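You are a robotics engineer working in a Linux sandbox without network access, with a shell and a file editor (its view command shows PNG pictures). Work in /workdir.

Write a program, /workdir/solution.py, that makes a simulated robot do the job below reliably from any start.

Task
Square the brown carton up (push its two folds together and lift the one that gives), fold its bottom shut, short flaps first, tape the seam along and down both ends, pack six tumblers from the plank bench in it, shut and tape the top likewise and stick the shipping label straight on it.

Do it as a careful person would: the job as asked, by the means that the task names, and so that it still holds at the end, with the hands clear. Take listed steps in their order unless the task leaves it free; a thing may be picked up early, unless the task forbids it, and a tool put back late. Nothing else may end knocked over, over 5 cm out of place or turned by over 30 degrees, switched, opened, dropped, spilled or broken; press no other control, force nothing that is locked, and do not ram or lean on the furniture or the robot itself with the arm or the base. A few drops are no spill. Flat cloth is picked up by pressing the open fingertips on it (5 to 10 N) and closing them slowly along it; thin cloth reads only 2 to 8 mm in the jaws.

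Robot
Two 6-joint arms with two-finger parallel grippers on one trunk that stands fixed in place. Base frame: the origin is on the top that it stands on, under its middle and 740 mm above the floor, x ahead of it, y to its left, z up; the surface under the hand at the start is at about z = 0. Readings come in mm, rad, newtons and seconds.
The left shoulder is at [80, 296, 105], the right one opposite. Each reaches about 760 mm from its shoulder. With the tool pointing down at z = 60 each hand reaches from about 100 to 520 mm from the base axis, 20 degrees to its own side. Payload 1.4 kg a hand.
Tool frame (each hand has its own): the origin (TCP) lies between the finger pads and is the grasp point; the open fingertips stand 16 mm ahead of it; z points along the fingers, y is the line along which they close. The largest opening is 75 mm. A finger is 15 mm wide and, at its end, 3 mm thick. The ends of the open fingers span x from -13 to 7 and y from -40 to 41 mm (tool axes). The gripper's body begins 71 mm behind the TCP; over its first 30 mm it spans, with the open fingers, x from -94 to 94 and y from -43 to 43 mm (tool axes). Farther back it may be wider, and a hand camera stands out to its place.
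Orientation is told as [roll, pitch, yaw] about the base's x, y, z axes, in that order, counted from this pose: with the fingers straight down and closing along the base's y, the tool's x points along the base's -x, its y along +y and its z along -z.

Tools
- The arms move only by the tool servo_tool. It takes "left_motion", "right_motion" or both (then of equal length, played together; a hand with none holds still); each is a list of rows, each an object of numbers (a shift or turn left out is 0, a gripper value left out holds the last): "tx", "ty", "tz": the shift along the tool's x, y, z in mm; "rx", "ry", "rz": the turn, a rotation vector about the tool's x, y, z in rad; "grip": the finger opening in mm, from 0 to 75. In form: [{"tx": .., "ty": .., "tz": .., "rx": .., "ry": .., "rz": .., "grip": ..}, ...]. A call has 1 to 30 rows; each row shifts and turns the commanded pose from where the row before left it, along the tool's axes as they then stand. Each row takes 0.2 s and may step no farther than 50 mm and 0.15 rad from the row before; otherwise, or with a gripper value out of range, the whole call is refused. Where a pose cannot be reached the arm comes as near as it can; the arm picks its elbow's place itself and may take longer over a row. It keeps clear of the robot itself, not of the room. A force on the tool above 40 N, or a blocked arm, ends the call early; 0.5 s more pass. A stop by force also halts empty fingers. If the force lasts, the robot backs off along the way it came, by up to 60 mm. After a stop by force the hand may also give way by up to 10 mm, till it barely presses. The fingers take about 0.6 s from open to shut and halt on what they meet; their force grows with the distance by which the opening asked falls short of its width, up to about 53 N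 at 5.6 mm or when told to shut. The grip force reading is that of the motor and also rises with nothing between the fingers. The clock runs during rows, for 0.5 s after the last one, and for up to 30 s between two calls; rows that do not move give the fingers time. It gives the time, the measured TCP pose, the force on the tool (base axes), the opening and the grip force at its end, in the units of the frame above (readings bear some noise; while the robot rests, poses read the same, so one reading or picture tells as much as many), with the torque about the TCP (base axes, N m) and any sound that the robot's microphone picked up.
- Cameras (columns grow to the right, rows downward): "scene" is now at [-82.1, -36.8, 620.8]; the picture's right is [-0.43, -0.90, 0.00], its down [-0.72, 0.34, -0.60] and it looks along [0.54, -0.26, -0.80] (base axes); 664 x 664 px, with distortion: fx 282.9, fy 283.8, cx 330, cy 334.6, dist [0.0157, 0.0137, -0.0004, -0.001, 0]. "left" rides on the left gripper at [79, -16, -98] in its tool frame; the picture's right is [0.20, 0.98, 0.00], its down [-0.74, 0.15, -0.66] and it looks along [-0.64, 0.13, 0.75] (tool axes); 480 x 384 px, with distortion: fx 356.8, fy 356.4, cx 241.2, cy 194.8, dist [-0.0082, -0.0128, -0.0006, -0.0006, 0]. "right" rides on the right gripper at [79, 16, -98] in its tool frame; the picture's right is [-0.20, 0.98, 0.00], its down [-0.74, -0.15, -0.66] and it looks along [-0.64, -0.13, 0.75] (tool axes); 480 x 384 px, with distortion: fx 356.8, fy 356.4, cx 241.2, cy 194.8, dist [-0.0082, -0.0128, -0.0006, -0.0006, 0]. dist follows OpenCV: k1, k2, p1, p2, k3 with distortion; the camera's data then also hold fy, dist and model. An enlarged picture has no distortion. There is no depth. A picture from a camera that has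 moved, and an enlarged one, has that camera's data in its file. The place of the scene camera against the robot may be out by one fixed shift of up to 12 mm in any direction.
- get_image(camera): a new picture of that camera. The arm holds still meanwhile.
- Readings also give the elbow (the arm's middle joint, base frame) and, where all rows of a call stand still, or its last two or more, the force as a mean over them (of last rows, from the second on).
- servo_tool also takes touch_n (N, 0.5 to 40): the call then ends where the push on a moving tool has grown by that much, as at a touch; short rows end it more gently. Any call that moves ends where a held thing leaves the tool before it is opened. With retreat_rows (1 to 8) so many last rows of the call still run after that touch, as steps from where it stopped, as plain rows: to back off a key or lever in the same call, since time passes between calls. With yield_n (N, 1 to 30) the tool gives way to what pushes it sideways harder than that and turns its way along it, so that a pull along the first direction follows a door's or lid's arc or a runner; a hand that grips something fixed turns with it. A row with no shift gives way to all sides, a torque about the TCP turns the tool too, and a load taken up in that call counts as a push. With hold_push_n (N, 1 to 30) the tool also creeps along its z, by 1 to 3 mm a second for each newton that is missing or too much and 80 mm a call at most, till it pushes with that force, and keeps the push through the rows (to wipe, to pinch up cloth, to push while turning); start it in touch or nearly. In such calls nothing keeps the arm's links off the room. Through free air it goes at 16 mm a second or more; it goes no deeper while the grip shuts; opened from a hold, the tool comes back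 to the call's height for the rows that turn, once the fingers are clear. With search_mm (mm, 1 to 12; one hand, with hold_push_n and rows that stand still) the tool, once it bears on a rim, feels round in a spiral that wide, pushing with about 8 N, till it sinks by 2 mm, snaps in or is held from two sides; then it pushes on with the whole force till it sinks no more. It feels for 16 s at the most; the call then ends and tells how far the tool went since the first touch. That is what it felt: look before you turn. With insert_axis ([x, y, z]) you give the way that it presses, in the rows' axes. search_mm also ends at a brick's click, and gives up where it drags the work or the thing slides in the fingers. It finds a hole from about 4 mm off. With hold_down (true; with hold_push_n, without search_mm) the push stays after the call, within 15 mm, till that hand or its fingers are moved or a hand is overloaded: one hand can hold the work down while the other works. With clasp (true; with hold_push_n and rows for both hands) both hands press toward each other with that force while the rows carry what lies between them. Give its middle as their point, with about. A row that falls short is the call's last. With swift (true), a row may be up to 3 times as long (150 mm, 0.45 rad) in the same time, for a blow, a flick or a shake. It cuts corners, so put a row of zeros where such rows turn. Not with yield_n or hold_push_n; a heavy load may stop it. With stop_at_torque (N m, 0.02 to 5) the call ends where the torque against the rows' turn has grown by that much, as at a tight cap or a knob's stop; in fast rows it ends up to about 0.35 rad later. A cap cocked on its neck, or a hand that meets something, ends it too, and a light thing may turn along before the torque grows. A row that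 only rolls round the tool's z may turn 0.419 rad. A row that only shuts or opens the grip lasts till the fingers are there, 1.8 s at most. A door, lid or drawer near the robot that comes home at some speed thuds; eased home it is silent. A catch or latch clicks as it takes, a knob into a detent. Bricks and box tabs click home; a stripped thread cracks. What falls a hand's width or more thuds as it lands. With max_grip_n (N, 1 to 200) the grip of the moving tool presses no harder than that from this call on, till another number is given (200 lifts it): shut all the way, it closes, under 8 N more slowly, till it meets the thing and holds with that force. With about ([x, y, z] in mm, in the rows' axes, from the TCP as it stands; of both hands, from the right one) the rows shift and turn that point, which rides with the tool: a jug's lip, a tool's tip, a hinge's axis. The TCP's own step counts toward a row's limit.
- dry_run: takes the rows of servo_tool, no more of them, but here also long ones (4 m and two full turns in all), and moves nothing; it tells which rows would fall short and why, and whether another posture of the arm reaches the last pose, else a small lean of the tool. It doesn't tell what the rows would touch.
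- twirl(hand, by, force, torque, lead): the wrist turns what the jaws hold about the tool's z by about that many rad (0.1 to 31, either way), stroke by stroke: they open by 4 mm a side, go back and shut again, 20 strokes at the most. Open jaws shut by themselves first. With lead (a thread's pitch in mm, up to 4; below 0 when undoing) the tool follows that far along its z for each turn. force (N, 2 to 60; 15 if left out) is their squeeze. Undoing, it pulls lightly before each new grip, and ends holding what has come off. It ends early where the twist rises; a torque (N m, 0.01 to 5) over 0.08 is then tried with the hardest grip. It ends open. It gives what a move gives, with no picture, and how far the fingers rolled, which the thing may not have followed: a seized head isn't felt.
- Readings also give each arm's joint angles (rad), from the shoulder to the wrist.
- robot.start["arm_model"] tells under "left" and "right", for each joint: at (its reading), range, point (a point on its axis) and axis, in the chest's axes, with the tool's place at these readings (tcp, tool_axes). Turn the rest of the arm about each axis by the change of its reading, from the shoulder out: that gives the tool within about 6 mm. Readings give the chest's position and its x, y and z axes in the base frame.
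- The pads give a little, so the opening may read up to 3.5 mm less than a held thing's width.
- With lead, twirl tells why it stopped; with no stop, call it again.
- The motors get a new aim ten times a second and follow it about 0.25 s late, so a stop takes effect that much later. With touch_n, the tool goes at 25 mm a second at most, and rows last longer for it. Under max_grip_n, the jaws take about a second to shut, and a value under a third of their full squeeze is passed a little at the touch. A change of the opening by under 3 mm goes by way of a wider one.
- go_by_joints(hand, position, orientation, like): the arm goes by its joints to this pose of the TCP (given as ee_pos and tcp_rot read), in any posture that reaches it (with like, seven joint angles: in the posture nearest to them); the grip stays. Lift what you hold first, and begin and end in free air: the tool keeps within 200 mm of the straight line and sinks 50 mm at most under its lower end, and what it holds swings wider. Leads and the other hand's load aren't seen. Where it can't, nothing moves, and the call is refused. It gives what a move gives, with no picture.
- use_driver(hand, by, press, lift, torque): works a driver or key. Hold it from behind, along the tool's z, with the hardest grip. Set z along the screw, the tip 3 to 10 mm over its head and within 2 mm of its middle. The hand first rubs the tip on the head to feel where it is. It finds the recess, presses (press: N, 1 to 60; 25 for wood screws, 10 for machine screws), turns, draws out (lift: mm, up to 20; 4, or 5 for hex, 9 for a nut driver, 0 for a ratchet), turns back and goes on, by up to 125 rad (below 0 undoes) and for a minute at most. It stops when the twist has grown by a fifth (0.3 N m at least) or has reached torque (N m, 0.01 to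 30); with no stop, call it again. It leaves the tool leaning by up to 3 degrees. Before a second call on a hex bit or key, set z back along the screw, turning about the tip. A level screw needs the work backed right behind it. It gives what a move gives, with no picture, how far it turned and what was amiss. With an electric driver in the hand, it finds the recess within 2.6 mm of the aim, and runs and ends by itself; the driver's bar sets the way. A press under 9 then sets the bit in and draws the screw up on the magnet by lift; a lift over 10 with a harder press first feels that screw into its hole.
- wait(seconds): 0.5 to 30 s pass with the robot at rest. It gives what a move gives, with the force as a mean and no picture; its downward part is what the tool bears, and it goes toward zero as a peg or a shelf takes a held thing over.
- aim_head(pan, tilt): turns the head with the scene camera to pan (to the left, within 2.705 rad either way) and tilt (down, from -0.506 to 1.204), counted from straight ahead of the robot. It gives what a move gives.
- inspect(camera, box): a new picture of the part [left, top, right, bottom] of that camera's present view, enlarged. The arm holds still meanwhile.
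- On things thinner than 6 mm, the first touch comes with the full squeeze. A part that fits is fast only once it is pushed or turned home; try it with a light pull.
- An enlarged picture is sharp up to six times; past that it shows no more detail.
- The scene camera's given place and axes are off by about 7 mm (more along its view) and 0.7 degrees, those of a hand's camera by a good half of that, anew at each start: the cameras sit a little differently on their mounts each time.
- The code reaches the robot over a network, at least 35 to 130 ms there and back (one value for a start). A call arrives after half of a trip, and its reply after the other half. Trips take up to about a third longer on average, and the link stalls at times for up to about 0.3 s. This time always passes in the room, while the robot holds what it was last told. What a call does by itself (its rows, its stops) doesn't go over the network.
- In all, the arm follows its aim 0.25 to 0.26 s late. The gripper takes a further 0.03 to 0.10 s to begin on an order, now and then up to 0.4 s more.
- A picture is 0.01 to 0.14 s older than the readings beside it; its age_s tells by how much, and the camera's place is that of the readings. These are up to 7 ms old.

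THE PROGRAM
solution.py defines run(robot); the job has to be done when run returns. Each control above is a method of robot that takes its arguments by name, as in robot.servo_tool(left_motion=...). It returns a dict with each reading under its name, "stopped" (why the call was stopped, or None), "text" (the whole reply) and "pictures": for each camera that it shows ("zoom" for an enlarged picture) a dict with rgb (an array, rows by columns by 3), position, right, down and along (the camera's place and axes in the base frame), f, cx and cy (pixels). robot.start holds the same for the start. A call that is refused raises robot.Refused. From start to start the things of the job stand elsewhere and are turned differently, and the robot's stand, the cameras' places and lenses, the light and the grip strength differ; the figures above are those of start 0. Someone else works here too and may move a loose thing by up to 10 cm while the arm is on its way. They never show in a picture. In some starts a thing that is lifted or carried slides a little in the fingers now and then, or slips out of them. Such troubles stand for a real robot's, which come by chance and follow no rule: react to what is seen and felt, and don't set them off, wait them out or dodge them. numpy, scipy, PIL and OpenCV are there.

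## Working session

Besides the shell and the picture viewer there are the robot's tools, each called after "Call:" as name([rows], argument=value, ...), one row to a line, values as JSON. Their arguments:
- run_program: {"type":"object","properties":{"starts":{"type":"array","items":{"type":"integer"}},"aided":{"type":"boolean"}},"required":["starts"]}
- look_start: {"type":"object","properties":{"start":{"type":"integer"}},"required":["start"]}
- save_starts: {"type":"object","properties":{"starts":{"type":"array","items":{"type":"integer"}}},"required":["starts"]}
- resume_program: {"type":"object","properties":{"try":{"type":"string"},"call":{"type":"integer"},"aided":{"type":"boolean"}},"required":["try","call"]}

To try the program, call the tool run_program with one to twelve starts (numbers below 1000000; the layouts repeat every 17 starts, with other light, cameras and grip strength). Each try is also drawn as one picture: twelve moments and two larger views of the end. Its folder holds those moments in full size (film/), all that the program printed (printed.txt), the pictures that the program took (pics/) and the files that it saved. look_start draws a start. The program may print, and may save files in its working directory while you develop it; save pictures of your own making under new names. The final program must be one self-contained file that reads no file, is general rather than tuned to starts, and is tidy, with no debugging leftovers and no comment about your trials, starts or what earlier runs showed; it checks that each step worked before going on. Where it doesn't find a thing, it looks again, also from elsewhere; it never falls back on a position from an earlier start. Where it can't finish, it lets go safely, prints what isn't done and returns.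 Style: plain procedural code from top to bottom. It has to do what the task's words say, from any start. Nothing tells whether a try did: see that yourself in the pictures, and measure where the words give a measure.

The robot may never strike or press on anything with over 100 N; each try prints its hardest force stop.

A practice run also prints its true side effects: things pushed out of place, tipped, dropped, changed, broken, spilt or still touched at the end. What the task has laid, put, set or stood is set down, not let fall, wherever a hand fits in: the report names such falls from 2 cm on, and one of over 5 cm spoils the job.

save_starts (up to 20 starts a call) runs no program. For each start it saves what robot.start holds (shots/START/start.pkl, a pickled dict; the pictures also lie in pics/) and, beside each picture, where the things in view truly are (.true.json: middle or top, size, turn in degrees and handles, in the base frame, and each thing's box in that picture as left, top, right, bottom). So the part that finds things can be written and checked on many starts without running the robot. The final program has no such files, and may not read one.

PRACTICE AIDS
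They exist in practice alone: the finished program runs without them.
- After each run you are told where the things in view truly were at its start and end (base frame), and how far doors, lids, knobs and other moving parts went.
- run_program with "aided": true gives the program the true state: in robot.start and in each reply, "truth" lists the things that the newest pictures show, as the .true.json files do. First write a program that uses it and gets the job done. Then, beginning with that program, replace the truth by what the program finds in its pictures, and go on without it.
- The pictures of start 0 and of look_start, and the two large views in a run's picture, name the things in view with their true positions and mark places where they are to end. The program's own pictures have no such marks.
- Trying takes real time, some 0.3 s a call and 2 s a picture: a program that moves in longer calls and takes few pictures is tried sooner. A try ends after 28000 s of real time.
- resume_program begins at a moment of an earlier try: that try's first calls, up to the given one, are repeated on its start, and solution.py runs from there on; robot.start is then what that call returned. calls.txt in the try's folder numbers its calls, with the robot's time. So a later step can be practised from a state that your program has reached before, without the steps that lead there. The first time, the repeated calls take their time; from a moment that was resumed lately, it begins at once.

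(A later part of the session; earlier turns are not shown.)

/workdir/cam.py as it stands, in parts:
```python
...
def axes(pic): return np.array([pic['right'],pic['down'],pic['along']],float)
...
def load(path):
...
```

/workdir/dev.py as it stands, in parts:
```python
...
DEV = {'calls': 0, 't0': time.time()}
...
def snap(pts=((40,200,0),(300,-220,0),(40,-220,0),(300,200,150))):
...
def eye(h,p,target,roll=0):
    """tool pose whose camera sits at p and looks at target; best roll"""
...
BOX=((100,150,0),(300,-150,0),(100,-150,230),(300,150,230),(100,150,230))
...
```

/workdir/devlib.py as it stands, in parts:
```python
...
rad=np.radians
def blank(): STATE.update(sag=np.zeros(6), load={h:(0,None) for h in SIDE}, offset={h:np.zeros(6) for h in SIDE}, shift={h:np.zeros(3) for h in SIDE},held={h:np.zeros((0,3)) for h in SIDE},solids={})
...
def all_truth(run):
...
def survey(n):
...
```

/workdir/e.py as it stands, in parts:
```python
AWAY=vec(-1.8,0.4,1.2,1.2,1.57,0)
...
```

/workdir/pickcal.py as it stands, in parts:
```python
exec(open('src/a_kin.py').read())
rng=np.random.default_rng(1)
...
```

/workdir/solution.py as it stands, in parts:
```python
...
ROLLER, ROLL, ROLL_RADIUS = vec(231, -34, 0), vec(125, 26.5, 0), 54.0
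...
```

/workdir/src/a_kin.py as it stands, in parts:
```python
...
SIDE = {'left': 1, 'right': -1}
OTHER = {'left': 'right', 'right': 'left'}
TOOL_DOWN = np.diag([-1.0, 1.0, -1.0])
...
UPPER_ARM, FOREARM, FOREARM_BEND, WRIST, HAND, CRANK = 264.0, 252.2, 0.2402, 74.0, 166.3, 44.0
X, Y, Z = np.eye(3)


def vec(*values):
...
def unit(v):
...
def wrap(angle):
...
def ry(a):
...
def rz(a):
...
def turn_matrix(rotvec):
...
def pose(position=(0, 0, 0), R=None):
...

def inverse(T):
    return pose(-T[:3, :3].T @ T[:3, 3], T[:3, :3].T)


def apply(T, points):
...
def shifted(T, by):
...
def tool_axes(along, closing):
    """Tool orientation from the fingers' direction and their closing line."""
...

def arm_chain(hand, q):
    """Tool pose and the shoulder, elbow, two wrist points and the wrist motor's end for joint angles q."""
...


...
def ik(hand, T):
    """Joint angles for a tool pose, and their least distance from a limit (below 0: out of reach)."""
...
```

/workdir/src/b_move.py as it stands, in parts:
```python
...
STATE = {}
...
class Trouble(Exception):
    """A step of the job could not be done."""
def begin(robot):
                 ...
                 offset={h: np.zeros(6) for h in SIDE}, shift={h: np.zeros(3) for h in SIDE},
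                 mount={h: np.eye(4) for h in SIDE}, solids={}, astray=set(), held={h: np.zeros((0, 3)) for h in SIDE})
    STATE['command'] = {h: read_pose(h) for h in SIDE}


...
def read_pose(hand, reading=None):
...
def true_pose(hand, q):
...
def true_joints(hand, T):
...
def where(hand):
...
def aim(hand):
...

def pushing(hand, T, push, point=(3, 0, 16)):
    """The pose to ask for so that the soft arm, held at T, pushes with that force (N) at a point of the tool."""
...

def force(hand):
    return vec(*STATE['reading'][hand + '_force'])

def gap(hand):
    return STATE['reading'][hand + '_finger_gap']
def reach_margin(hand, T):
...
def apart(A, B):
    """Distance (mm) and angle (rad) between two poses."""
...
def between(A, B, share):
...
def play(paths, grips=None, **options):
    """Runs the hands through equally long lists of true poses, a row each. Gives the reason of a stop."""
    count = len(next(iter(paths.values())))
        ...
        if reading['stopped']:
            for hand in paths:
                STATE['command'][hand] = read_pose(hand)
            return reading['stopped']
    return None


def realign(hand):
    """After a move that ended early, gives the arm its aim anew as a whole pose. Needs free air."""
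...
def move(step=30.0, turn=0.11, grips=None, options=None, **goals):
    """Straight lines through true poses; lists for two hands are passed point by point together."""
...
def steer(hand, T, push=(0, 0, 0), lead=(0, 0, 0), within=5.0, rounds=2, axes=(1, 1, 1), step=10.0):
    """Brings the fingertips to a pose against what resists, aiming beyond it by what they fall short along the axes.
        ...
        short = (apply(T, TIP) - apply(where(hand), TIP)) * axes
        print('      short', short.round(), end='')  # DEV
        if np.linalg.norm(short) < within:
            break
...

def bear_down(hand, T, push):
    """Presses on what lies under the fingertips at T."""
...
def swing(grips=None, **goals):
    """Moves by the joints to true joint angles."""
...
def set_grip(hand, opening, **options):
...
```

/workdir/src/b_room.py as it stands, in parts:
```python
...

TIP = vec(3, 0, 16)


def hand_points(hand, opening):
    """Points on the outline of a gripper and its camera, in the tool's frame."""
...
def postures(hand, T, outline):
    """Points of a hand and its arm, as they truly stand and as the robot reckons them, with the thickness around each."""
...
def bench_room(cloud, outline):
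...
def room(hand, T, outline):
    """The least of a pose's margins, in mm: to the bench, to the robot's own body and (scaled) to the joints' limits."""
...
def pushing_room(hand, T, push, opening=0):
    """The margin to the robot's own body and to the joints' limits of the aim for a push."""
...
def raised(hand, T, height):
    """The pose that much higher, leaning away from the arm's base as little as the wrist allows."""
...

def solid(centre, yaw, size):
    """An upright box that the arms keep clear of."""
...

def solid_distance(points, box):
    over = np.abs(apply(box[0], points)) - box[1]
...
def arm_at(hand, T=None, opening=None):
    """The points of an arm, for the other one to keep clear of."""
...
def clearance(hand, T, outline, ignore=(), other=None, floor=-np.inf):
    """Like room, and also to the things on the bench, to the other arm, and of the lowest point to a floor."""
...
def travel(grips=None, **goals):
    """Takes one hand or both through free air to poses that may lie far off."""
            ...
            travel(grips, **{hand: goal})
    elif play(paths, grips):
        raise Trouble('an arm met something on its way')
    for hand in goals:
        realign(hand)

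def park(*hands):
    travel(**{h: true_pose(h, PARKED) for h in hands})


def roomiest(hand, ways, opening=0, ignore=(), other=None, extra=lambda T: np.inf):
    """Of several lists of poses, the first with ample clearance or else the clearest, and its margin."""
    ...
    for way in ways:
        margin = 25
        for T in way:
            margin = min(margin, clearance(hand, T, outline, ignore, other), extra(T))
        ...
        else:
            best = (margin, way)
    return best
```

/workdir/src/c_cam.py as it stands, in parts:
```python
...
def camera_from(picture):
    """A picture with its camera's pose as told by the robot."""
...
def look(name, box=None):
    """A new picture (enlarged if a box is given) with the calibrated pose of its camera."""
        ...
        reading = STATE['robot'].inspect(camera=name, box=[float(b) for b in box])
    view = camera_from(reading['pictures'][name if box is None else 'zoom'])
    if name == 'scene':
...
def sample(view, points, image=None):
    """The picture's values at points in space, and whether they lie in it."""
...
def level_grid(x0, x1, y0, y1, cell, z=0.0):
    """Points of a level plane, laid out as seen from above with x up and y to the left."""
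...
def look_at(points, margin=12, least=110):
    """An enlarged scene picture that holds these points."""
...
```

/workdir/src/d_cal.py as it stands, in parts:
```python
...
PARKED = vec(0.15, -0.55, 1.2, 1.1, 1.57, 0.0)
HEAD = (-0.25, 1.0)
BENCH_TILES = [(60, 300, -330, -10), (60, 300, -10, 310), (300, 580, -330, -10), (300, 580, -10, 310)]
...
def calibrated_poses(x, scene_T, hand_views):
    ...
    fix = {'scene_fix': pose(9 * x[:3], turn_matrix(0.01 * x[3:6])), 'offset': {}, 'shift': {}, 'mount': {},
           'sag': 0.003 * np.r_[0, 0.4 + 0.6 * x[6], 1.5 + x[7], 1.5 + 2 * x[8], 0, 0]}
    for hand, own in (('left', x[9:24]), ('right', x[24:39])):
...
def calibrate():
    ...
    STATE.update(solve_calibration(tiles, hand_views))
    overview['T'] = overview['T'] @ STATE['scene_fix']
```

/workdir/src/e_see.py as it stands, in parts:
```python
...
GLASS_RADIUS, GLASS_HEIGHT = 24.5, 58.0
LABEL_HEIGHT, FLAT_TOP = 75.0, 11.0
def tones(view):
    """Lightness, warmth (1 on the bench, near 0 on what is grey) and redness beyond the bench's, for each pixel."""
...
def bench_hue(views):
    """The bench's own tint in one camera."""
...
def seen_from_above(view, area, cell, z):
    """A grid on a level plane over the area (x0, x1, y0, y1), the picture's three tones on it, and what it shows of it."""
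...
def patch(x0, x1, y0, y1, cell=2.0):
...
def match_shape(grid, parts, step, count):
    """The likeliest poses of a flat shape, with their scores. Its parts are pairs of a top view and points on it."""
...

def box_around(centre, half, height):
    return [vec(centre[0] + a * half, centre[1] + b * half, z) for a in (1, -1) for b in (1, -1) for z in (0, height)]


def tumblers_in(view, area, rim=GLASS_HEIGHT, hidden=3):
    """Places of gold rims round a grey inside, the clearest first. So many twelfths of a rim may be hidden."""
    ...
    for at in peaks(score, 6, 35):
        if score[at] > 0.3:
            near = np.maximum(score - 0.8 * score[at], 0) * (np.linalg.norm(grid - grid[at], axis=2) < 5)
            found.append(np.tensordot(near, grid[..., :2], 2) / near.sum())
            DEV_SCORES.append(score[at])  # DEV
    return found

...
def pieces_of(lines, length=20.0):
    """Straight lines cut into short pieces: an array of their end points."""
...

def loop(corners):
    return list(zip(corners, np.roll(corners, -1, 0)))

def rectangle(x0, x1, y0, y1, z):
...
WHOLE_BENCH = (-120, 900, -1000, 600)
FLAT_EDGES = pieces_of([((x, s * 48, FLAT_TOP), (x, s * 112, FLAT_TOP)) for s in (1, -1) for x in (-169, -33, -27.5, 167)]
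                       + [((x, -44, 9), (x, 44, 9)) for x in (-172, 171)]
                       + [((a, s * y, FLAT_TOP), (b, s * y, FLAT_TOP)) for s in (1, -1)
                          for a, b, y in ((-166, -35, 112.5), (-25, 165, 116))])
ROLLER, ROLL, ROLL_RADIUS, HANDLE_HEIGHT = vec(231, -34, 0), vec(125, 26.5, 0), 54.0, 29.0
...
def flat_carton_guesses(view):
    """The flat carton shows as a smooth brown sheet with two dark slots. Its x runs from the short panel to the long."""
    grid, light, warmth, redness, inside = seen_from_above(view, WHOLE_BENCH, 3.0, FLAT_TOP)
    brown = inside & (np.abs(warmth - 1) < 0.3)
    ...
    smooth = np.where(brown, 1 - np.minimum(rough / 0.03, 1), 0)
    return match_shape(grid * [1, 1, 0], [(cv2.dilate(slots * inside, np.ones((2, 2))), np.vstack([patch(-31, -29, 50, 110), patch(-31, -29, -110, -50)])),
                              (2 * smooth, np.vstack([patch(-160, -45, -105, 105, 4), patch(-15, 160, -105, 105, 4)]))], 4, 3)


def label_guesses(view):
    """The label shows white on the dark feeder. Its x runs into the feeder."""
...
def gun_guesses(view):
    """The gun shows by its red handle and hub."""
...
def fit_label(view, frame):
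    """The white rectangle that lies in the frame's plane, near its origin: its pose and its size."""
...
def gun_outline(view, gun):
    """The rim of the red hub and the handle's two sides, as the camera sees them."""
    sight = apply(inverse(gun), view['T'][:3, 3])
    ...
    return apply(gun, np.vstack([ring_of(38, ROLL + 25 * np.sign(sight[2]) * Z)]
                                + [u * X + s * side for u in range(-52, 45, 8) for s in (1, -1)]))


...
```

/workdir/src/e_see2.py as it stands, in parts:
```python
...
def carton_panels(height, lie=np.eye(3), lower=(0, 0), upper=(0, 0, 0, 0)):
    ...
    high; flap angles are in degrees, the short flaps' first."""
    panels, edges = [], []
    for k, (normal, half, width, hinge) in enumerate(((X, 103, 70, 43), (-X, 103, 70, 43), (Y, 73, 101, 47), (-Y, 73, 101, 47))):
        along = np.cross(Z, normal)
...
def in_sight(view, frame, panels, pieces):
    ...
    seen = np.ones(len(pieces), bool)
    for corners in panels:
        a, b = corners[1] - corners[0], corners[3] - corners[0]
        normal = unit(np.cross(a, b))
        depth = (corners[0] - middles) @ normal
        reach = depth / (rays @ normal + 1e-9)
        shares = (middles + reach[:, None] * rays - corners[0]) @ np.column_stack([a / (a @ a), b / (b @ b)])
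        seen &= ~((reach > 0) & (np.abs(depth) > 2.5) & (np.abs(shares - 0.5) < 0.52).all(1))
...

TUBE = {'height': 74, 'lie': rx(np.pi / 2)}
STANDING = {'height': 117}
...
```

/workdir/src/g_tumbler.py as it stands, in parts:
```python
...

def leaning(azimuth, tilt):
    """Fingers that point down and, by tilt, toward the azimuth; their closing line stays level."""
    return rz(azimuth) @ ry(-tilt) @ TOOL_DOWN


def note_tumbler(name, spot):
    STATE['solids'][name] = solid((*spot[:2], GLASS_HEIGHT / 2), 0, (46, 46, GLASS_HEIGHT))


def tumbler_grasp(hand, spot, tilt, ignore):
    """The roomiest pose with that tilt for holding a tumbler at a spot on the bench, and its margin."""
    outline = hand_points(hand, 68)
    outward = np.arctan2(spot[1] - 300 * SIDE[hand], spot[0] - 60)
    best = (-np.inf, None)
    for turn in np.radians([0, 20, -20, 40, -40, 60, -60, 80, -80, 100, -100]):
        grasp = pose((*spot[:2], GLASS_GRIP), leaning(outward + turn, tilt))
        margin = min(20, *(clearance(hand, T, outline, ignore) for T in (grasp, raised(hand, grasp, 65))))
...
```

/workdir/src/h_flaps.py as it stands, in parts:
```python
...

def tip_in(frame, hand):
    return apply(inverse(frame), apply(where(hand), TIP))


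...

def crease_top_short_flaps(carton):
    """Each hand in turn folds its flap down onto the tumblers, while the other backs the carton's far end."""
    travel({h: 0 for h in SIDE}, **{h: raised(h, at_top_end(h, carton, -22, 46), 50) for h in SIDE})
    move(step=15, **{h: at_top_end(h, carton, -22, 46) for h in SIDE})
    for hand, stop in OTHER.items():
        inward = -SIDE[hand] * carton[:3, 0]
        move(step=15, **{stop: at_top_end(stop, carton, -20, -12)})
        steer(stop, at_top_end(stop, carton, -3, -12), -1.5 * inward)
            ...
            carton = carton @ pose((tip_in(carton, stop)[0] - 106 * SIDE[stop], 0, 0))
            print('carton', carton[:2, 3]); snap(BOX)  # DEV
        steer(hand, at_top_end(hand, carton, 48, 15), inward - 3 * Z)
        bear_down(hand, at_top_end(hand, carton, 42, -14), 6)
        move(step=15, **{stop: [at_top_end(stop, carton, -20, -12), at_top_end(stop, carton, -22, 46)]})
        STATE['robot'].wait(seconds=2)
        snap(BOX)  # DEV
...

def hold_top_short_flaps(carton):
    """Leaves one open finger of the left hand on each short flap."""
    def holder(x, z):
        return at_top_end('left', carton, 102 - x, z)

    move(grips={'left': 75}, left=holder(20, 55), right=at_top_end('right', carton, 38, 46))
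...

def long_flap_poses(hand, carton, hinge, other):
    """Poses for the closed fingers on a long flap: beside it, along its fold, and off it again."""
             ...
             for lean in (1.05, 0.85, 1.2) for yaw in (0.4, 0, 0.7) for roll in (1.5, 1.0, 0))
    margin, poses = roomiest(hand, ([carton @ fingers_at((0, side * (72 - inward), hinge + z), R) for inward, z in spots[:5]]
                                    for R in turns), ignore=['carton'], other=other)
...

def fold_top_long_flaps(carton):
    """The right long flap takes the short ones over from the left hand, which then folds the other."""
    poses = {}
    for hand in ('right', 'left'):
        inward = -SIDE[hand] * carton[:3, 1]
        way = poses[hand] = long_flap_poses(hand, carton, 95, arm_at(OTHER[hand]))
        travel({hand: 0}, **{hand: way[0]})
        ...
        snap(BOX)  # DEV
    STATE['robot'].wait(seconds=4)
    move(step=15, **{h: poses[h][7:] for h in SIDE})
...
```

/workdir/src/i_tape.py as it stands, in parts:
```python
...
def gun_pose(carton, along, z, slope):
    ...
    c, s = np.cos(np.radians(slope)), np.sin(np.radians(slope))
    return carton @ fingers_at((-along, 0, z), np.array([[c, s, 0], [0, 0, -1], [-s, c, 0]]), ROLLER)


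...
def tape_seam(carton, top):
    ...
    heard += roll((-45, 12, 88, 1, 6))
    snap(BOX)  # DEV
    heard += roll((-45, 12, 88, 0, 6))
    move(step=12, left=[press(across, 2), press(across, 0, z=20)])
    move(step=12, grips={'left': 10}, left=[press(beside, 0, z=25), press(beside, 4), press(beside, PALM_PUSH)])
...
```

View /workdir/v/a.png

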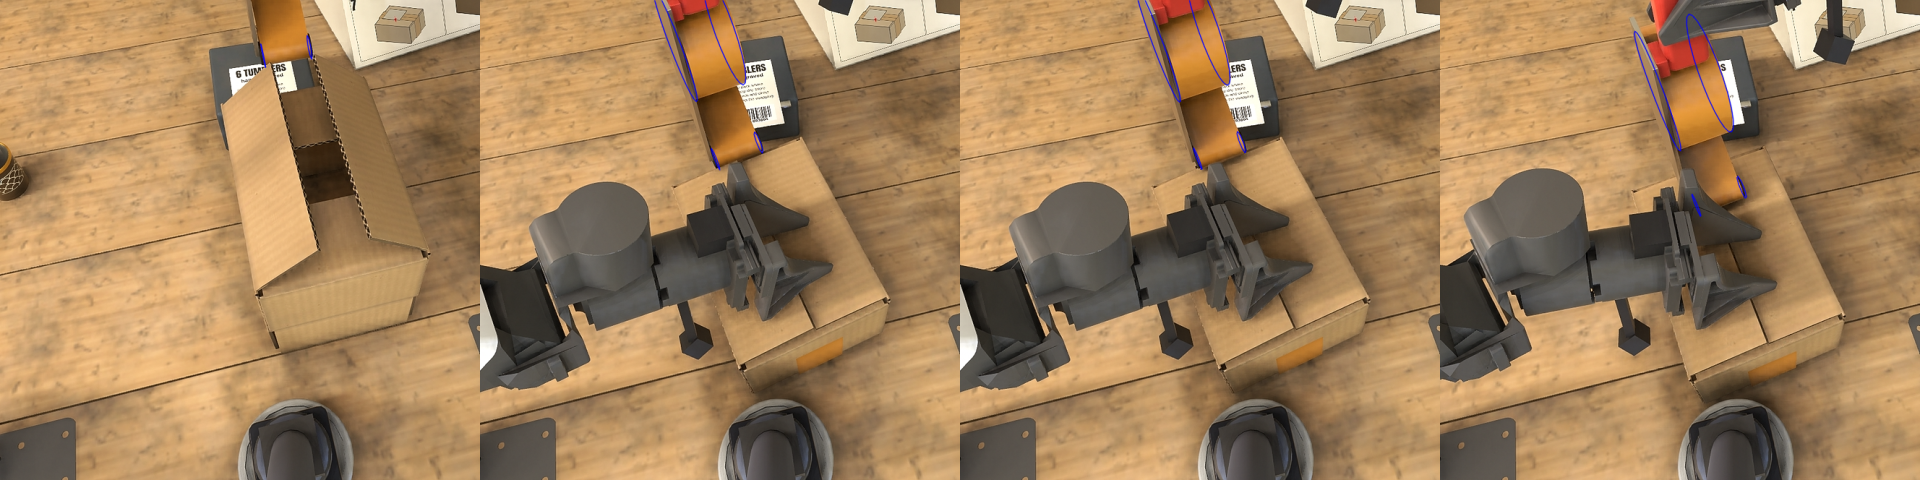

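```bash
cd /workdir && cat > t2.py <<'E'
from devlib import *
ims=[]
for n in (6,9,3):
    V,L=survey(n); k=[c for c in V if c>50]; o=V[k[len(k)//2]]
    g=level_grid(-200,800,-900,800,2.5); im,ins=sample(o,g); im=im*ins[...,None]
    w=sample(o,g,tones(o))[0][...,1]; wood=(np.abs(w-1)<0.3)&ins
    for k in range(0,400,40): im[k,::4]=255
    for k in range(0,680,40): im[::4,k]=255
    ims.append(np.vstack([im[...,::-1],np.dstack([wood*255]*3)]).astype(np.uint8))
cv2.imwrite('v/a.png',cv2.resize(np.hstack(ims),None,fx=.8,fy=.8,interpolation=cv2.INTER_AREA))
E
python3 t2.py
```

```text
(no output)
```

View /workdir/v/a.png

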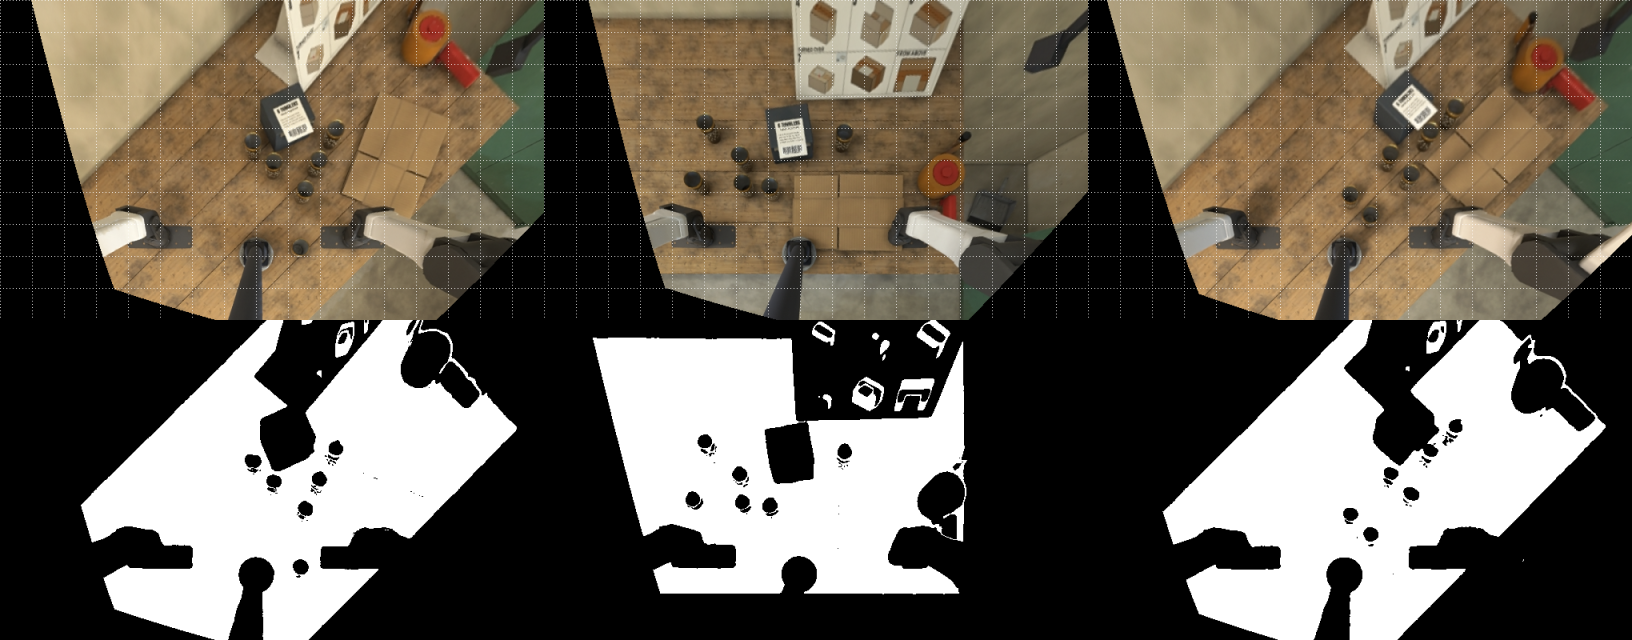

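```bash
cd /workdir && cat > t2.py <<'E'
from devlib import *
blank(); P=pickle.load(open('layouts.pkl','rb'))
for n,L in P.items():
    hub=apply(L['gun'],ROLL); print(n,round(np.hypot(*(hub[:2]-[60,-300]))),end='; ')
print()
az=rad(-35)
for t in (0.5,0.7,0.9,1.0,1.1,1.2,1.3,1.4):
    out=[]
    for roll,g in ((0,40),(1.57,0),(-1.57,0)):
        best=None
        for r in range(400,850,5):
            T=fingers_at((60+r*np.cos(az),-300+r*np.sin(az),54),leaning(az,t)@rz(roll))
            if reach_margin('right',T)>0.06: best=(r,round(bench_room(postures('right',T,hand_points('right',g))[0][0],hand_points('right',g))))
        out.append(best)
    print(t,out)
for n in (1,2,9,10):
    G=P[n]['gun']@GUN_GRIP; print(n,round(reach_margin('right',G),2),ik('right',G)[0].round(2),round(room('right',G,hand_points('right',62))),round(room('right',raised('right',G,100),hand_points('right',62))))
E
python3 t2.py
```

```text
0 672; 1 256; 2 221; 3 568; 4 663; 6 616; 7 759; 9 206; 10 276; 12 759; 14 666; 16 658; 
0.5 [(575, 96), (620, 90), (620, 90)]
0.7 [(630, 80), (675, 80), (675, 80)]
0.9 [(680, 49), (720, 69), (720, 69)]
1.0 [(705, 32), (740, 59), (740, 59)]
1.1 [(730, 15), (755, 50), (755, 50)]
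1.2 [(745, -1), (765, 40), (765, 40)]
1.3 [(760, -17), (775, 31), (775, 31)]
1.4 [(775, -32), (780, 21), (780, 21)]
1 0.18 [-1.17 -0.36  2.56  0.89  1.41  1.88] 18 18
2 0.61 [-1.64 -0.01  2.28  0.93  1.41  1.24] 53 19
9 0.46 [-1.58 -0.43  2.6   0.98  1.4   1.54] 11 12
10 0.24 [-1.46 -0.2   2.45  0.85  1.41  1.82] 24 24
```

```bash
cd /workdir && python3 - <<'E'
from devlib import *
for t in all_truth('058'):
    if 'flap' not in t['name'] and 'tumbler'!=t['name']: print(str(t)[:230])
E
ls runs/058_start2 | head -20; awk '/^def pinch/,/^def experiment/' runs/058_start2/solution.py | head -20; awk '/^def lay/,/^def experiment/' runs/058_start2/solution.py | head -5; awk '/^def relocate/,/^def experiment/' runs/009_start2/solution.py | head -14
```

```text
{'name': 'brown carton', 'centre': [162.0, 37.0, 47.0], 'size': [200.0, 91.0, 4.0], 'yaw': 9.0, 'tilt': 89, 'foot_top_z': [2.0, 93.0]}
{'name': 'shipping label', 'centre': [216.0, -15.0, 153.0], 'size': [76.0, 100.0, 0.0], 'yaw': -49.0, 'tilt': 63, 'foot_top_z': [108.0, 197.0]}
{'name': 'brown carton back wall', 'centre': [184.0, -105.0, 50.0], 'moves': 'turns', 'axis': [0.0, -0.02, -1.0], 'pivot': [283.0, -88.0, 50.0], 'now': 90.3, 'shut_open': [90.0, 0.0]}
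{'name': 'brown carton right wall', 'centre': [274.0, -19.0, 49.0], 'moves': 'turns', 'axis': [0.0, -0.01, -1.0], 'pivot': [261.0, 50.0, 48.0], 'now': 89.7, 'shut_open': [90.0, 0.0]}
{'name': 'brown carton left wall', 'centre': [73.0, -50.0, 49.0], 'moves': 'turns', 'axis': [0.0, -0.01, -1.0], 'pivot': [85.0, -119.0, 49.0], 'now': 89.7, 'shut_open': [90.0, 0.0]}
{'name': 'label feeder', 'centre': [500.0, -60.0, 38.0], 'size': [120.0, 118.0, 75.0], 'yaw': -92.0, 'tilt': 0, 'foot_top_z': [0.0, 75.0]}
{'name': 'shipping label', 'centre': [215.0, -15.0, 141.0], 'size': [76.0, 100.0, 0.0], 'yaw': -49.0, 'tilt': 62, 'foot_top_z': [97.0, 185.0]}
{'name': 'shipping label', 'centre': [214.0, -15.0, 134.0], 'size': [76.0, 100.0, 0.0], 'yaw': -49.0, 'tilt': 50, 'foot_top_z': [96.0, 172.0]}
{'name': 'red tape gun', 'centre': [177.0, -486.0, 29.0], 'size': [307.0, 125.0, 58.0], 'yaw': 15.0, 'tilt': 0, 'foot_top_z': [0.0, 58.0], 'handles': [[91.0, -527.0, 29.0]]}
{'name': 'shipping label', 'centre': [208.0, -20.0, 125.0], 'size': [76.0, 100.0, 0.0], 'yaw': -49.0, 'tilt': 34, 'foot_top_z': [96.0, 154.0]}
{'name': 'brown carton', 'centre': [162.0, 36.0, 48.0], 'size': [200.0, 91.0, 4.0], 'yaw': 9.0, 'tilt': 89, 'foot_top_z': [2.0, 93.0]}
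{'name': 'shipping label', 'centre': [201.0, -26.0, 115.0], 'size': [76.0, 100.0, 0.0], 'yaw': -49.0, 'tilt': 14, 'foot_top_z': [96.0, 134.0]}
{'name': 'brown carton back wall', 'centre': [184.0, -106.0, 49.0], 'moves': 'turns', 'axis': [0.0, -0.01, -1.0], 'pivot': [283.0, -89.0, 49.0], 'now': 90.3, 'shut_open': [90.0, 0.0]}
{'name': 'brown carton', 'centre': [163.0, 35.0, 49.0], 'size': [200.0, 91.0, 4.0], 'yaw': 9.0, 'tilt': 90, 'foot_top_z': [3.0, 95.0]}
{'name': 'shipping label', 'centre': [202.0, -29.0, 113.0], 'size': [76.0, 100.0, 0.0], 'yaw': -49.0, 'tilt': 9, 'foot_top_z': [96.0, 131.0]}
{'name': 'brown carton back wall', 'centre': [185.0, -107.0, 48.0], 'moves': 'turns', 'axis': [0.0, 0.01, -1.0], 'pivot': [283.0, -90.0, 48.0], 'now': 90.3, 'shut_open': [90.0, 0.0]}
{'name': 'brown carton right wall', 'centre': [274.0, -21.0, 48.0], 'moves': 'turns', 'axis': [0.0, 0.01, -1.0], 'pivot': [262.0, 48.0, 49.0], 'now': 89.7, 'shut_open': [90.0, 0.0]}
{'name': 'brown carton left wall', 'centre': [73.0, -51.0, 48.0], 'moves': 'turns', 'axis': [0.0, 0.01, -1.0], 'pivot': [85.0, -120.0, 48.0], 'now': 89.7, 'shut_open': [90.0, 0.0]}
{'name': 'brown carton', 'centre': [167.0, 31.0, 49.0], 'size': [200.0, 91.0, 4.0], 'yaw': 7.0, 'tilt': 91, 'foot_top_z': [4.0, 95.0]}
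{'name': 'shipping label', 'centre': [203.0, -35.0, 113.0], 'size': [76.0, 100.0, 0.0], 'yaw': -51.0, 'tilt': 9, 'foot_top_z': [96.0, 129.0]}
{'name': 'brown carton back wall', 'centre': [185.0, -112.0, 47.0], 'moves': 'turns', 'axis': [0.0, 0.01, -1.0], 'pivot': [284.0, -98.0, 47.0], 'now': 90.3, 'shut_open': [90.0, 0.0]}
{'name': 'brown carton right wall', 'centre': [277.0, -29.0, 48.0], 'moves': 'turns', 'axis': [0.0, 0.01, -1.0], 'pivot': [267.0, 41.0, 49.0], 'now': 89.7, 'shut_open': [90.0, 0.0]}
{'name': 'brown carton left wall', 'centre': [75.0, -53.0, 48.0], 'moves': 'turns', 'axis': [0.0, 0.01, -1.0], 'pivot': [85.0, -122.0, 47.0], 'now': 89.7, 'shut_open': [90.0, 0.0]}
{'name': 'brown carton', 'centre': [167.0, 30.0, 49.0], 'size': [200.0, 91.0, 4.0], 'yaw': 7.0, 'tilt': 91, 'foot_top_z': [4.0, 95.0]}
{'name': 'shipping label', 'centre': [203.0, -35.0, 112.0], 'size': [76.0, 100.0, 0.0], 'yaw': -51.0, 'tilt': 7, 'foot_top_z': [96.0, 128.0]}
{'name': 'shipping label', 'centre': [202.0, -35.0, 112.0], 'size': [76.0, 100.0, 0.0], 'yaw': -51.0, 'tilt': 3, 'foot_top_z': [96.0, 128.0]}
{'name': 'shipping label', 'centre': [198.0, -40.0, 99.0], 'size': [76.0, 100.0, 0.0], 'yaw': -51.0, 'tilt': 3, 'foot_top_z': [96.0, 101.0]}
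{'name': 'brown carton', 'centre': [167.0, 32.0, 47.0], 'size': [200.0, 91.0, 4.0], 'yaw': 7.0, 'tilt': 89, 'foot_top_z': [2.0, 93.0]}
{'name': 'shipping label', 'centre': [197.0, -38.0, 96.0], 'size': [76.0, 100.0, 0.0], 'yaw': -51.0, 'tilt': 1, 'foot_top_z': [95.0, 98.0]}
calls.txt
film
film.png
log.pkl
mark_end.pkl
mark_laid.pkl
pics
printed.txt
solution.py
views
def pinch(az,lean,up,back=0):
    a=vec(np.cos(az)*np.cos(lean),np.sin(az)*np.cos(lean),-np.sin(lean))
    return fingers_at(vec(-35,-20*np.sin(az),0)-back*rz(az)@X,tool_axes(a,up*Z))
def lay(Lc,az,up,beta,x,z):
    return Lc@pose((x,0,z),ry(beta))@pose((35,0,0))@pinch(az,0,up)
TB=[(90,40,97),(290,-120,97),(290,40,97),(90,-120,170)]
def see(): look_at(TB); label_truth()
def experiment():
def lay(Lc,az,up,beta,x,z):
    return Lc@pose((x,0,z),ry(beta))@pose((35,0,0))@pinch(az,0,up)
TB=[(90,40,97),(290,-120,97),(290,40,97),(90,-120,170)]
def see(): look_at(TB); label_truth()
def experiment():
def relocate(h,a,b):
    az=lambda p: np.arctan2(p[1]-300*SIDE[h],p[0]-60)
    goto({h:75},**{h:pose([a[0],a[1],125],down(az(a)))})
    move(**{h:pose([a[0],a[1],48],down(az(a)))},step=20)
    g=set_grip(h,0,max_grip_n=15)
    move(**{h:[pose([a[0],a[1],125],down(az(a))),pose([b[0],b[1],125],down(az(b))),pose([b[0],b[1],70],down(az(b)))]})
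    move(**{h:pose([b[0],b[1],46],down(az(b)))},step=8); show(h,g)
    set_grip(h,66)
    move(**{h:pose([b[0],b[1],125],down(az(b)))})
def experiment():
```

```bash
cd /workdir && cp -r src src_old && python3 - <<'E'
import re
def sub(f,a,b,n=1):
    s=open('src/'+f).read(); assert a in s,(f,a); open('src/'+f,'w').write(s.replace(a,b) if n==0 else s.replace(a,b,n))
def cut(f,a,b,new=''):
    s=open('src/'+f).read(); i=s.index(a); j=s.index(b,i) if b else len(s); open('src/'+f,'w').write(s[:i]+new+s[j:])
sub('a_kin.py','''def arm_chain(''','''def leaning(azimuth, tilt):
    """Fingers that point down and, by tilt, toward the azimuth; their closing line stays level."""
    return rz(azimuth) @ ry(-tilt) @ TOOL_DOWN


def fingers_at(tip, R, point=TIP):
    return pose(np.asarray(tip, float) - R @ point, R)


def on_wall(spot, inward, twist, lean):
    """Both fingertips on an upright wall, their line twisted from level and the hand leaning over it."""
    closing = turn_matrix(twist) @ np.cross(Z, inward)
    return fingers_at(spot, tool_axes(np.cos(lean) * inward + np.sin(lean) * np.cross(closing, inward), closing))


def arm_chain(''')
sub('a_kin.py','X, Y, Z = np.eye(3)\n','X, Y, Z = np.eye(3)\nTIP = np.array([3.0, 0.0, 16.0])\n')
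sub('a_kin.py','''def inverse(T):''','''def place(x, y, degrees):
    return pose((x, y, 0), rz(np.radians(degrees)))


def yaw_of(T):
    return np.arctan2(T[1, 0], T[0, 0])


def inverse(T):''')
sub('b_room.py','TIP = vec(3, 0, 16)\n\n\n','')
cut('b_room.py','def solid(','def solid_distance','''def solid(frame, *spans):
    """A box, given by its spans along the frame's axes."""
    return inverse(frame @ pose(np.mean(spans, 1))), np.ptp(spans, axis=1) / 2


''')
sub('b_room.py','''    elif play(paths, grips):
        raise Trouble('an arm met something on its way')
''','''    else:
        play(paths, grips)
''')
sub('b_room.py','''def park(*hands):
    travel(**{h: true_pose(h, PARKED) for h in hands})
''','''def park(*hands):
    goals = {h: true_pose(h, PARKED) for h in hands if np.abs(true_joints(h, aim(h)) - PARKED).max() > 0.05}
    if goals:
        travel(**goals)
''')
sub('b_room.py','''def roomiest(hand, ways, opening=0, ignore=(), other=None, extra=lambda T: np.inf):''','''def roomiest(hand, ways, opening=0, ignore=(), other=None, extra=lambda T: np.inf, ample=25):''')
sub('b_room.py','        margin = 25\n','        margin = ample\n')
sub('b_room.py','''            best = (margin, way)
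''','''            best = (margin, way)
            if margin >= ample:
                break
''')
sub('b_move.py','''            for hand in paths:
                STATE['command'][hand] = read_pose(hand)
            return reading['stopped']
    return None
''','''            for hand in paths:
                STATE['command'][hand] = read_pose(hand)
            if 'touch_n' in options:
                return True
            raise Trouble('a move ended early: %s' % reading['stopped'])
    return False
''')
sub('b_move.py','Gives the reason of a stop.','Tells whether it ended at a touch.')
sub('b_move.py','''def pushing(hand, T, push, point=(3, 0, 16)):''','''def pushing(hand, T, push, point=TIP):''')
cut('b_move.py','def force(hand)','def gap(hand)','''def tip_in(frame, hand, point=TIP):
    return apply(inverse(frame) @ where(hand), point)


''')
sub('b_move.py',"solids={}, astray=set(),","solids={}, astray=set(), tumblers={}, holding={}, packed=[],")
sub('b_move.py',"        print('      short', short.round(), end='')  # DEV\n","")
sub('b_move.py','''def bear_down(hand, T, push):''','''def feel_down(hand, point=TIP):
    """Lowers the hand till that point of it touches, and gives the height there."""
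    if not move(step=5, options={'touch_n': 9}, **{hand: shifted(aim(hand), -40 * Z)}):
        raise Trouble('the %s hand does not feel the bench' % hand)
    return apply(where(hand), point)[2]


def pause(seconds):
    STATE['reading'] = STATE['robot'].wait(seconds=seconds)


def bear_down(hand, T, push):''')
sub('c_cam.py',"view = camera_from(reading['pictures'][name if box is None else 'zoom'])","view = camera_from(reading['pictures'][name if box is None else 'zoom']) | {'name': name}")
sub('d_cal.py',"    overview['T'] = overview['T'] @ STATE['scene_fix']\n","""    overview['T'] = overview['T'] @ STATE['scene_fix']
    STATE['bench hue'] = {name: bench_hue([v for v in [overview] + hand_views if v['name'] == name]) for name in ('scene', *SIDE)}
""")
sub('d_cal.py',"HEAD = (-0.25, 1.0)","AWAY = vec(-1.8, 0.4, 1.2, 1.2, 1.57, 0.0)\nHEAD = (-0.25, 1.0)")
sub('d_cal.py',"np.r_[0, 0.4 + 0.6 * x[6], 1.5 + x[7], 1.5 + 2 * x[8], 0, 0]","np.r_[0, 0.55 + 0.5 * x[6], 0.6 + 0.7 * x[7], 1.0 + 2 * x[8], 0, 0]")
sub('e_see.py',"""        if score[at] > 0.3:
""","""        if score[at] > 0.55:
""")
sub('e_see.py',"            DEV_SCORES.append(score[at])  # DEV\n","")
sub('e_see.py','''                                + [u * X + s * side for u in range(-52, 45, 8) for s in (1, -1)]))''','''                                + [u * X + s * side for u in range(-52, 45, 8) for s in (1, -1)]
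                                + [(-64, w, 13 * np.sign(sight[0] + 64)) for w in (-5, 0, 5)]))''')
sub('e_see.py',"The rim of the red hub and the handle's two sides,","The rim of the red hub and the handle's sides and end,")
sub('e_see.py','''def box_around(centre, half, height):
    return [vec(centre[0] + a * half, centre[1] + b * half, z) for a in (1, -1) for b in (1, -1) for z in (0, height)]
''','''def corners(frame, *spans):
    return apply(frame, list(itertools.product(*spans)))
''')
sub('e_see.py','''def loop(corners):
    return list(zip(corners, np.roll(corners, -1, 0)))''','''def loop(points):
    return list(zip(points, np.roll(points, -1, 0)))''')
sub('e_see.py','''    return match_shape(grid * [1, 1, 0], [(cv2.dilate(slots * inside, np.ones((2, 2))), np.vstack([patch(-31, -29, 50, 110), patch(-31, -29, -110, -50)])),
                              (2 * smooth, np.vstack([patch(-160, -45, -105, 105, 4), patch(-15, 160, -105, 105, 4)]))], 4, 3)''','''    return match_shape(grid * [1, 1, 0], [
        (cv2.dilate(slots * inside, np.ones((2, 2))), np.vstack([patch(-31, -29, 50, 110), patch(-31, -29, -110, -50)])),
        (2 * smooth, np.vstack([patch(-160, -45, -105, 105, 4), patch(-15, 160, -105, 105, 4)]))], 4, 3)''')
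sub('e_see.py','grid, light, warmth, redness, inside = seen_from_above(view, WHOLE_BENCH, 3.0, FLAT_TOP)','grid, light, warmth, _, inside = seen_from_above(view, WHOLE_BENCH, 3.0, FLAT_TOP)')
s=open('src/e_see.py').read()+'''

def free_wood(view):
    """For each place on the bench, how far it is to the bench's edge or to anything that isn't wood or card."""
    grid, _, warmth, _, inside = seen_from_above(view, WHOLE_BENCH, 5.0, 0)
    wood = cv2.medianBlur((inside & (np.abs(warmth - 1) < 0.3)).astype(np.uint8), 3)
    return grid, 5 * cv2.distanceTransform(wood, cv2.DIST_L2, 5)


def tape_shares(view, points):
    """1 where the picture shows the orange of the tape at these points, else 0."""
    values, inside = sample(view, points, tones(view))
    return (inside & (values[..., 1] > 1.5)).astype(float)
'''
open('src/e_see.py','w').write(s)
sub('e_see2.py','''    for corners in panels:
        a, b = corners[1] - corners[0], corners[3] - corners[0]
        normal = unit(np.cross(a, b))
        depth = (corners[0] - middles) @ normal
        reach = depth / (rays @ normal + 1e-9)
        shares = (middles + reach[:, None] * rays - corners[0]) @''','''    for panel in panels:
        a, b = panel[1] - panel[0], panel[3] - panel[0]
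        normal = unit(np.cross(a, b))
        depth = (panel[0] - middles) @ normal
        reach = depth / (rays @ normal + 1e-9)
        shares = (middles + reach[:, None] * rays - panel[0]) @''')
sub('e_see2.py','''    panels, edges = [], []
''','''    if not height:
        return rectangle(-170, 170, -115, 115, FLAT_TOP)[None], FLAT_EDGES
    panels, edges = [], []
''')
sub('e_see2.py',"TUBE = {","FLAT = {'height': 0}\nTUBE = {")
E
rm src/f_turn.py src/g_tumbler.py src/h_flaps.py src/i_tape.py
cat > src/f_look.py <<'E'


# ---------------------------------------------------------------- keeping track of the things

def note_carton(frame, shape):
    points = carton_panels(**shape)[0].reshape(-1, 3)
    STATE['carton'], STATE['shape'] = frame, shape
    STATE['solids']['carton'] = solid(frame, *zip(points.min(0) * [1, 1, 0] - 1, points.max(0) + 1))


def note_label(label):
    STATE['label'] = label
    STATE['solids']['feeder'] = solid(label, (-26, 92), (-60, 60), (-75, 0))
    if 'labelled' not in STATE:
        STATE['solids']['label'] = solid(label, (-50, -26), (-38, 38), (-4, 2))


def note_gun(gun):
    STATE['gun'] = gun
    STATE['solids']['gun'] = solid(gun, (40, 243), (-46, 81), (-29, 29))
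    STATE['solids']['handle'] = solid(gun, (-64, 40), (-11, 11), (-29, 16))


def note_tumbler(name, spot):
    STATE['tumblers'][name] = vec(*spot[:2], 0)
    STATE['solids'][name] = solid(pose((*spot[:2], 0)), (-23, 23), (-23, 23), (0, GLASS_HEIGHT))


def forget_tumbler(name):
    del STATE['tumblers'][name], STATE['solids'][name]


def turn_head(by):
    if by != STATE.get('head turn', 0):
        STATE['robot'].aim_head(pan=HEAD[0] + by, tilt=HEAD[1])
        STATE['head turn'] = by
    STATE['overview'] = look('scene')
    return STATE['overview']


def search(what, find):
    """Tries find on an overview of the bench; if need be again with the right arm swung aside and the head turned."""
    park('left', 'right')
    for posture, head in ((PARKED, 0), (AWAY, 0), (AWAY, -0.3), (PARKED, 0.4)):
        if np.abs(true_joints('right', aim('right')) - posture).max() > 0.05:
            travel(right=true_pose('right', posture))
        found = find(turn_head(head))
        if found is not None:
            break
    if head:
        turn_head(0)
    park('right')
    if found is None:
        raise Trouble('%s not found' % what)
    return found


def fixtures_in(view):
    (wall_score, wall), (leaflet_score, leaflet) = find_wall(view), find_leaflet(view)
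    return (wall, leaflet) if wall_score > 0.3 and leaflet_score > 0.2 else None


def label_near(guess):
    view = look_at(corners(guess, (-90, 90), (-80, 80), (0,)))
    label, size = fit_label(view, guess)
    return label if np.abs(size - (100, 76)).max() < 5 else None


def label_in(view):
    return next((label for label in (label_near(guess) for _, guess in label_guesses(view)) if label is not None), None)


def gun_in(view):
    for _, guess in gun_guesses(view):
        gun, share = fit_gun(look_at(corners(guess, (-90, 200), (-50, 100), (-29, 29))), guess)
        print('gun', gun[:2, 3], np.degrees(yaw_of(gun)), share)  # DEV
        if share > 0.6:
            return gun
    return None


def flat_carton_in(view):
    for _, guess in flat_carton_guesses(view):
        close = look_at(corners(guess, (-190, 190), (-135, 135), (0,)))
        frame, support = max((fit_carton(close, FLAT, guess @ place(0, 0, turn)) for turn in (0, 180)), key=lambda fit: fit[1])
        if support > 0.7:
            return frame
    return None


def tumblers_on_bench(view):
    """The tumblers that are not packed yet, looked for tile by tile."""
    grid, free = free_wood(view)
    tiles = [(x, x + 240, y, y + 270) for x in (-60, 180, 420) for y in (-540, -270, 0, 270)]
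    usual = np.mean([vec(280, -50, 0)] + 9 * list(STATE['tumblers'].values()), 0)
    found = []
    for x0, x1, y0, y1 in sorted(tiles, key=lambda t: np.hypot(t[0] + 120 - usual[0], t[2] + 135 - usual[1])):
        if not free[(grid[..., 0] > x0) & (grid[..., 0] < x1) & (grid[..., 1] > y0) & (grid[..., 1] < y1)].any():
            continue
        close = look_at(corners(np.eye(4), (x0 - 25, x1 + 25), (y0 - 25, y1 + 25), (GLASS_HEIGHT,)))
        for spot in tumblers_in(close, (x0 - 4, x1 + 4, y0 - 4, y1 + 4)):
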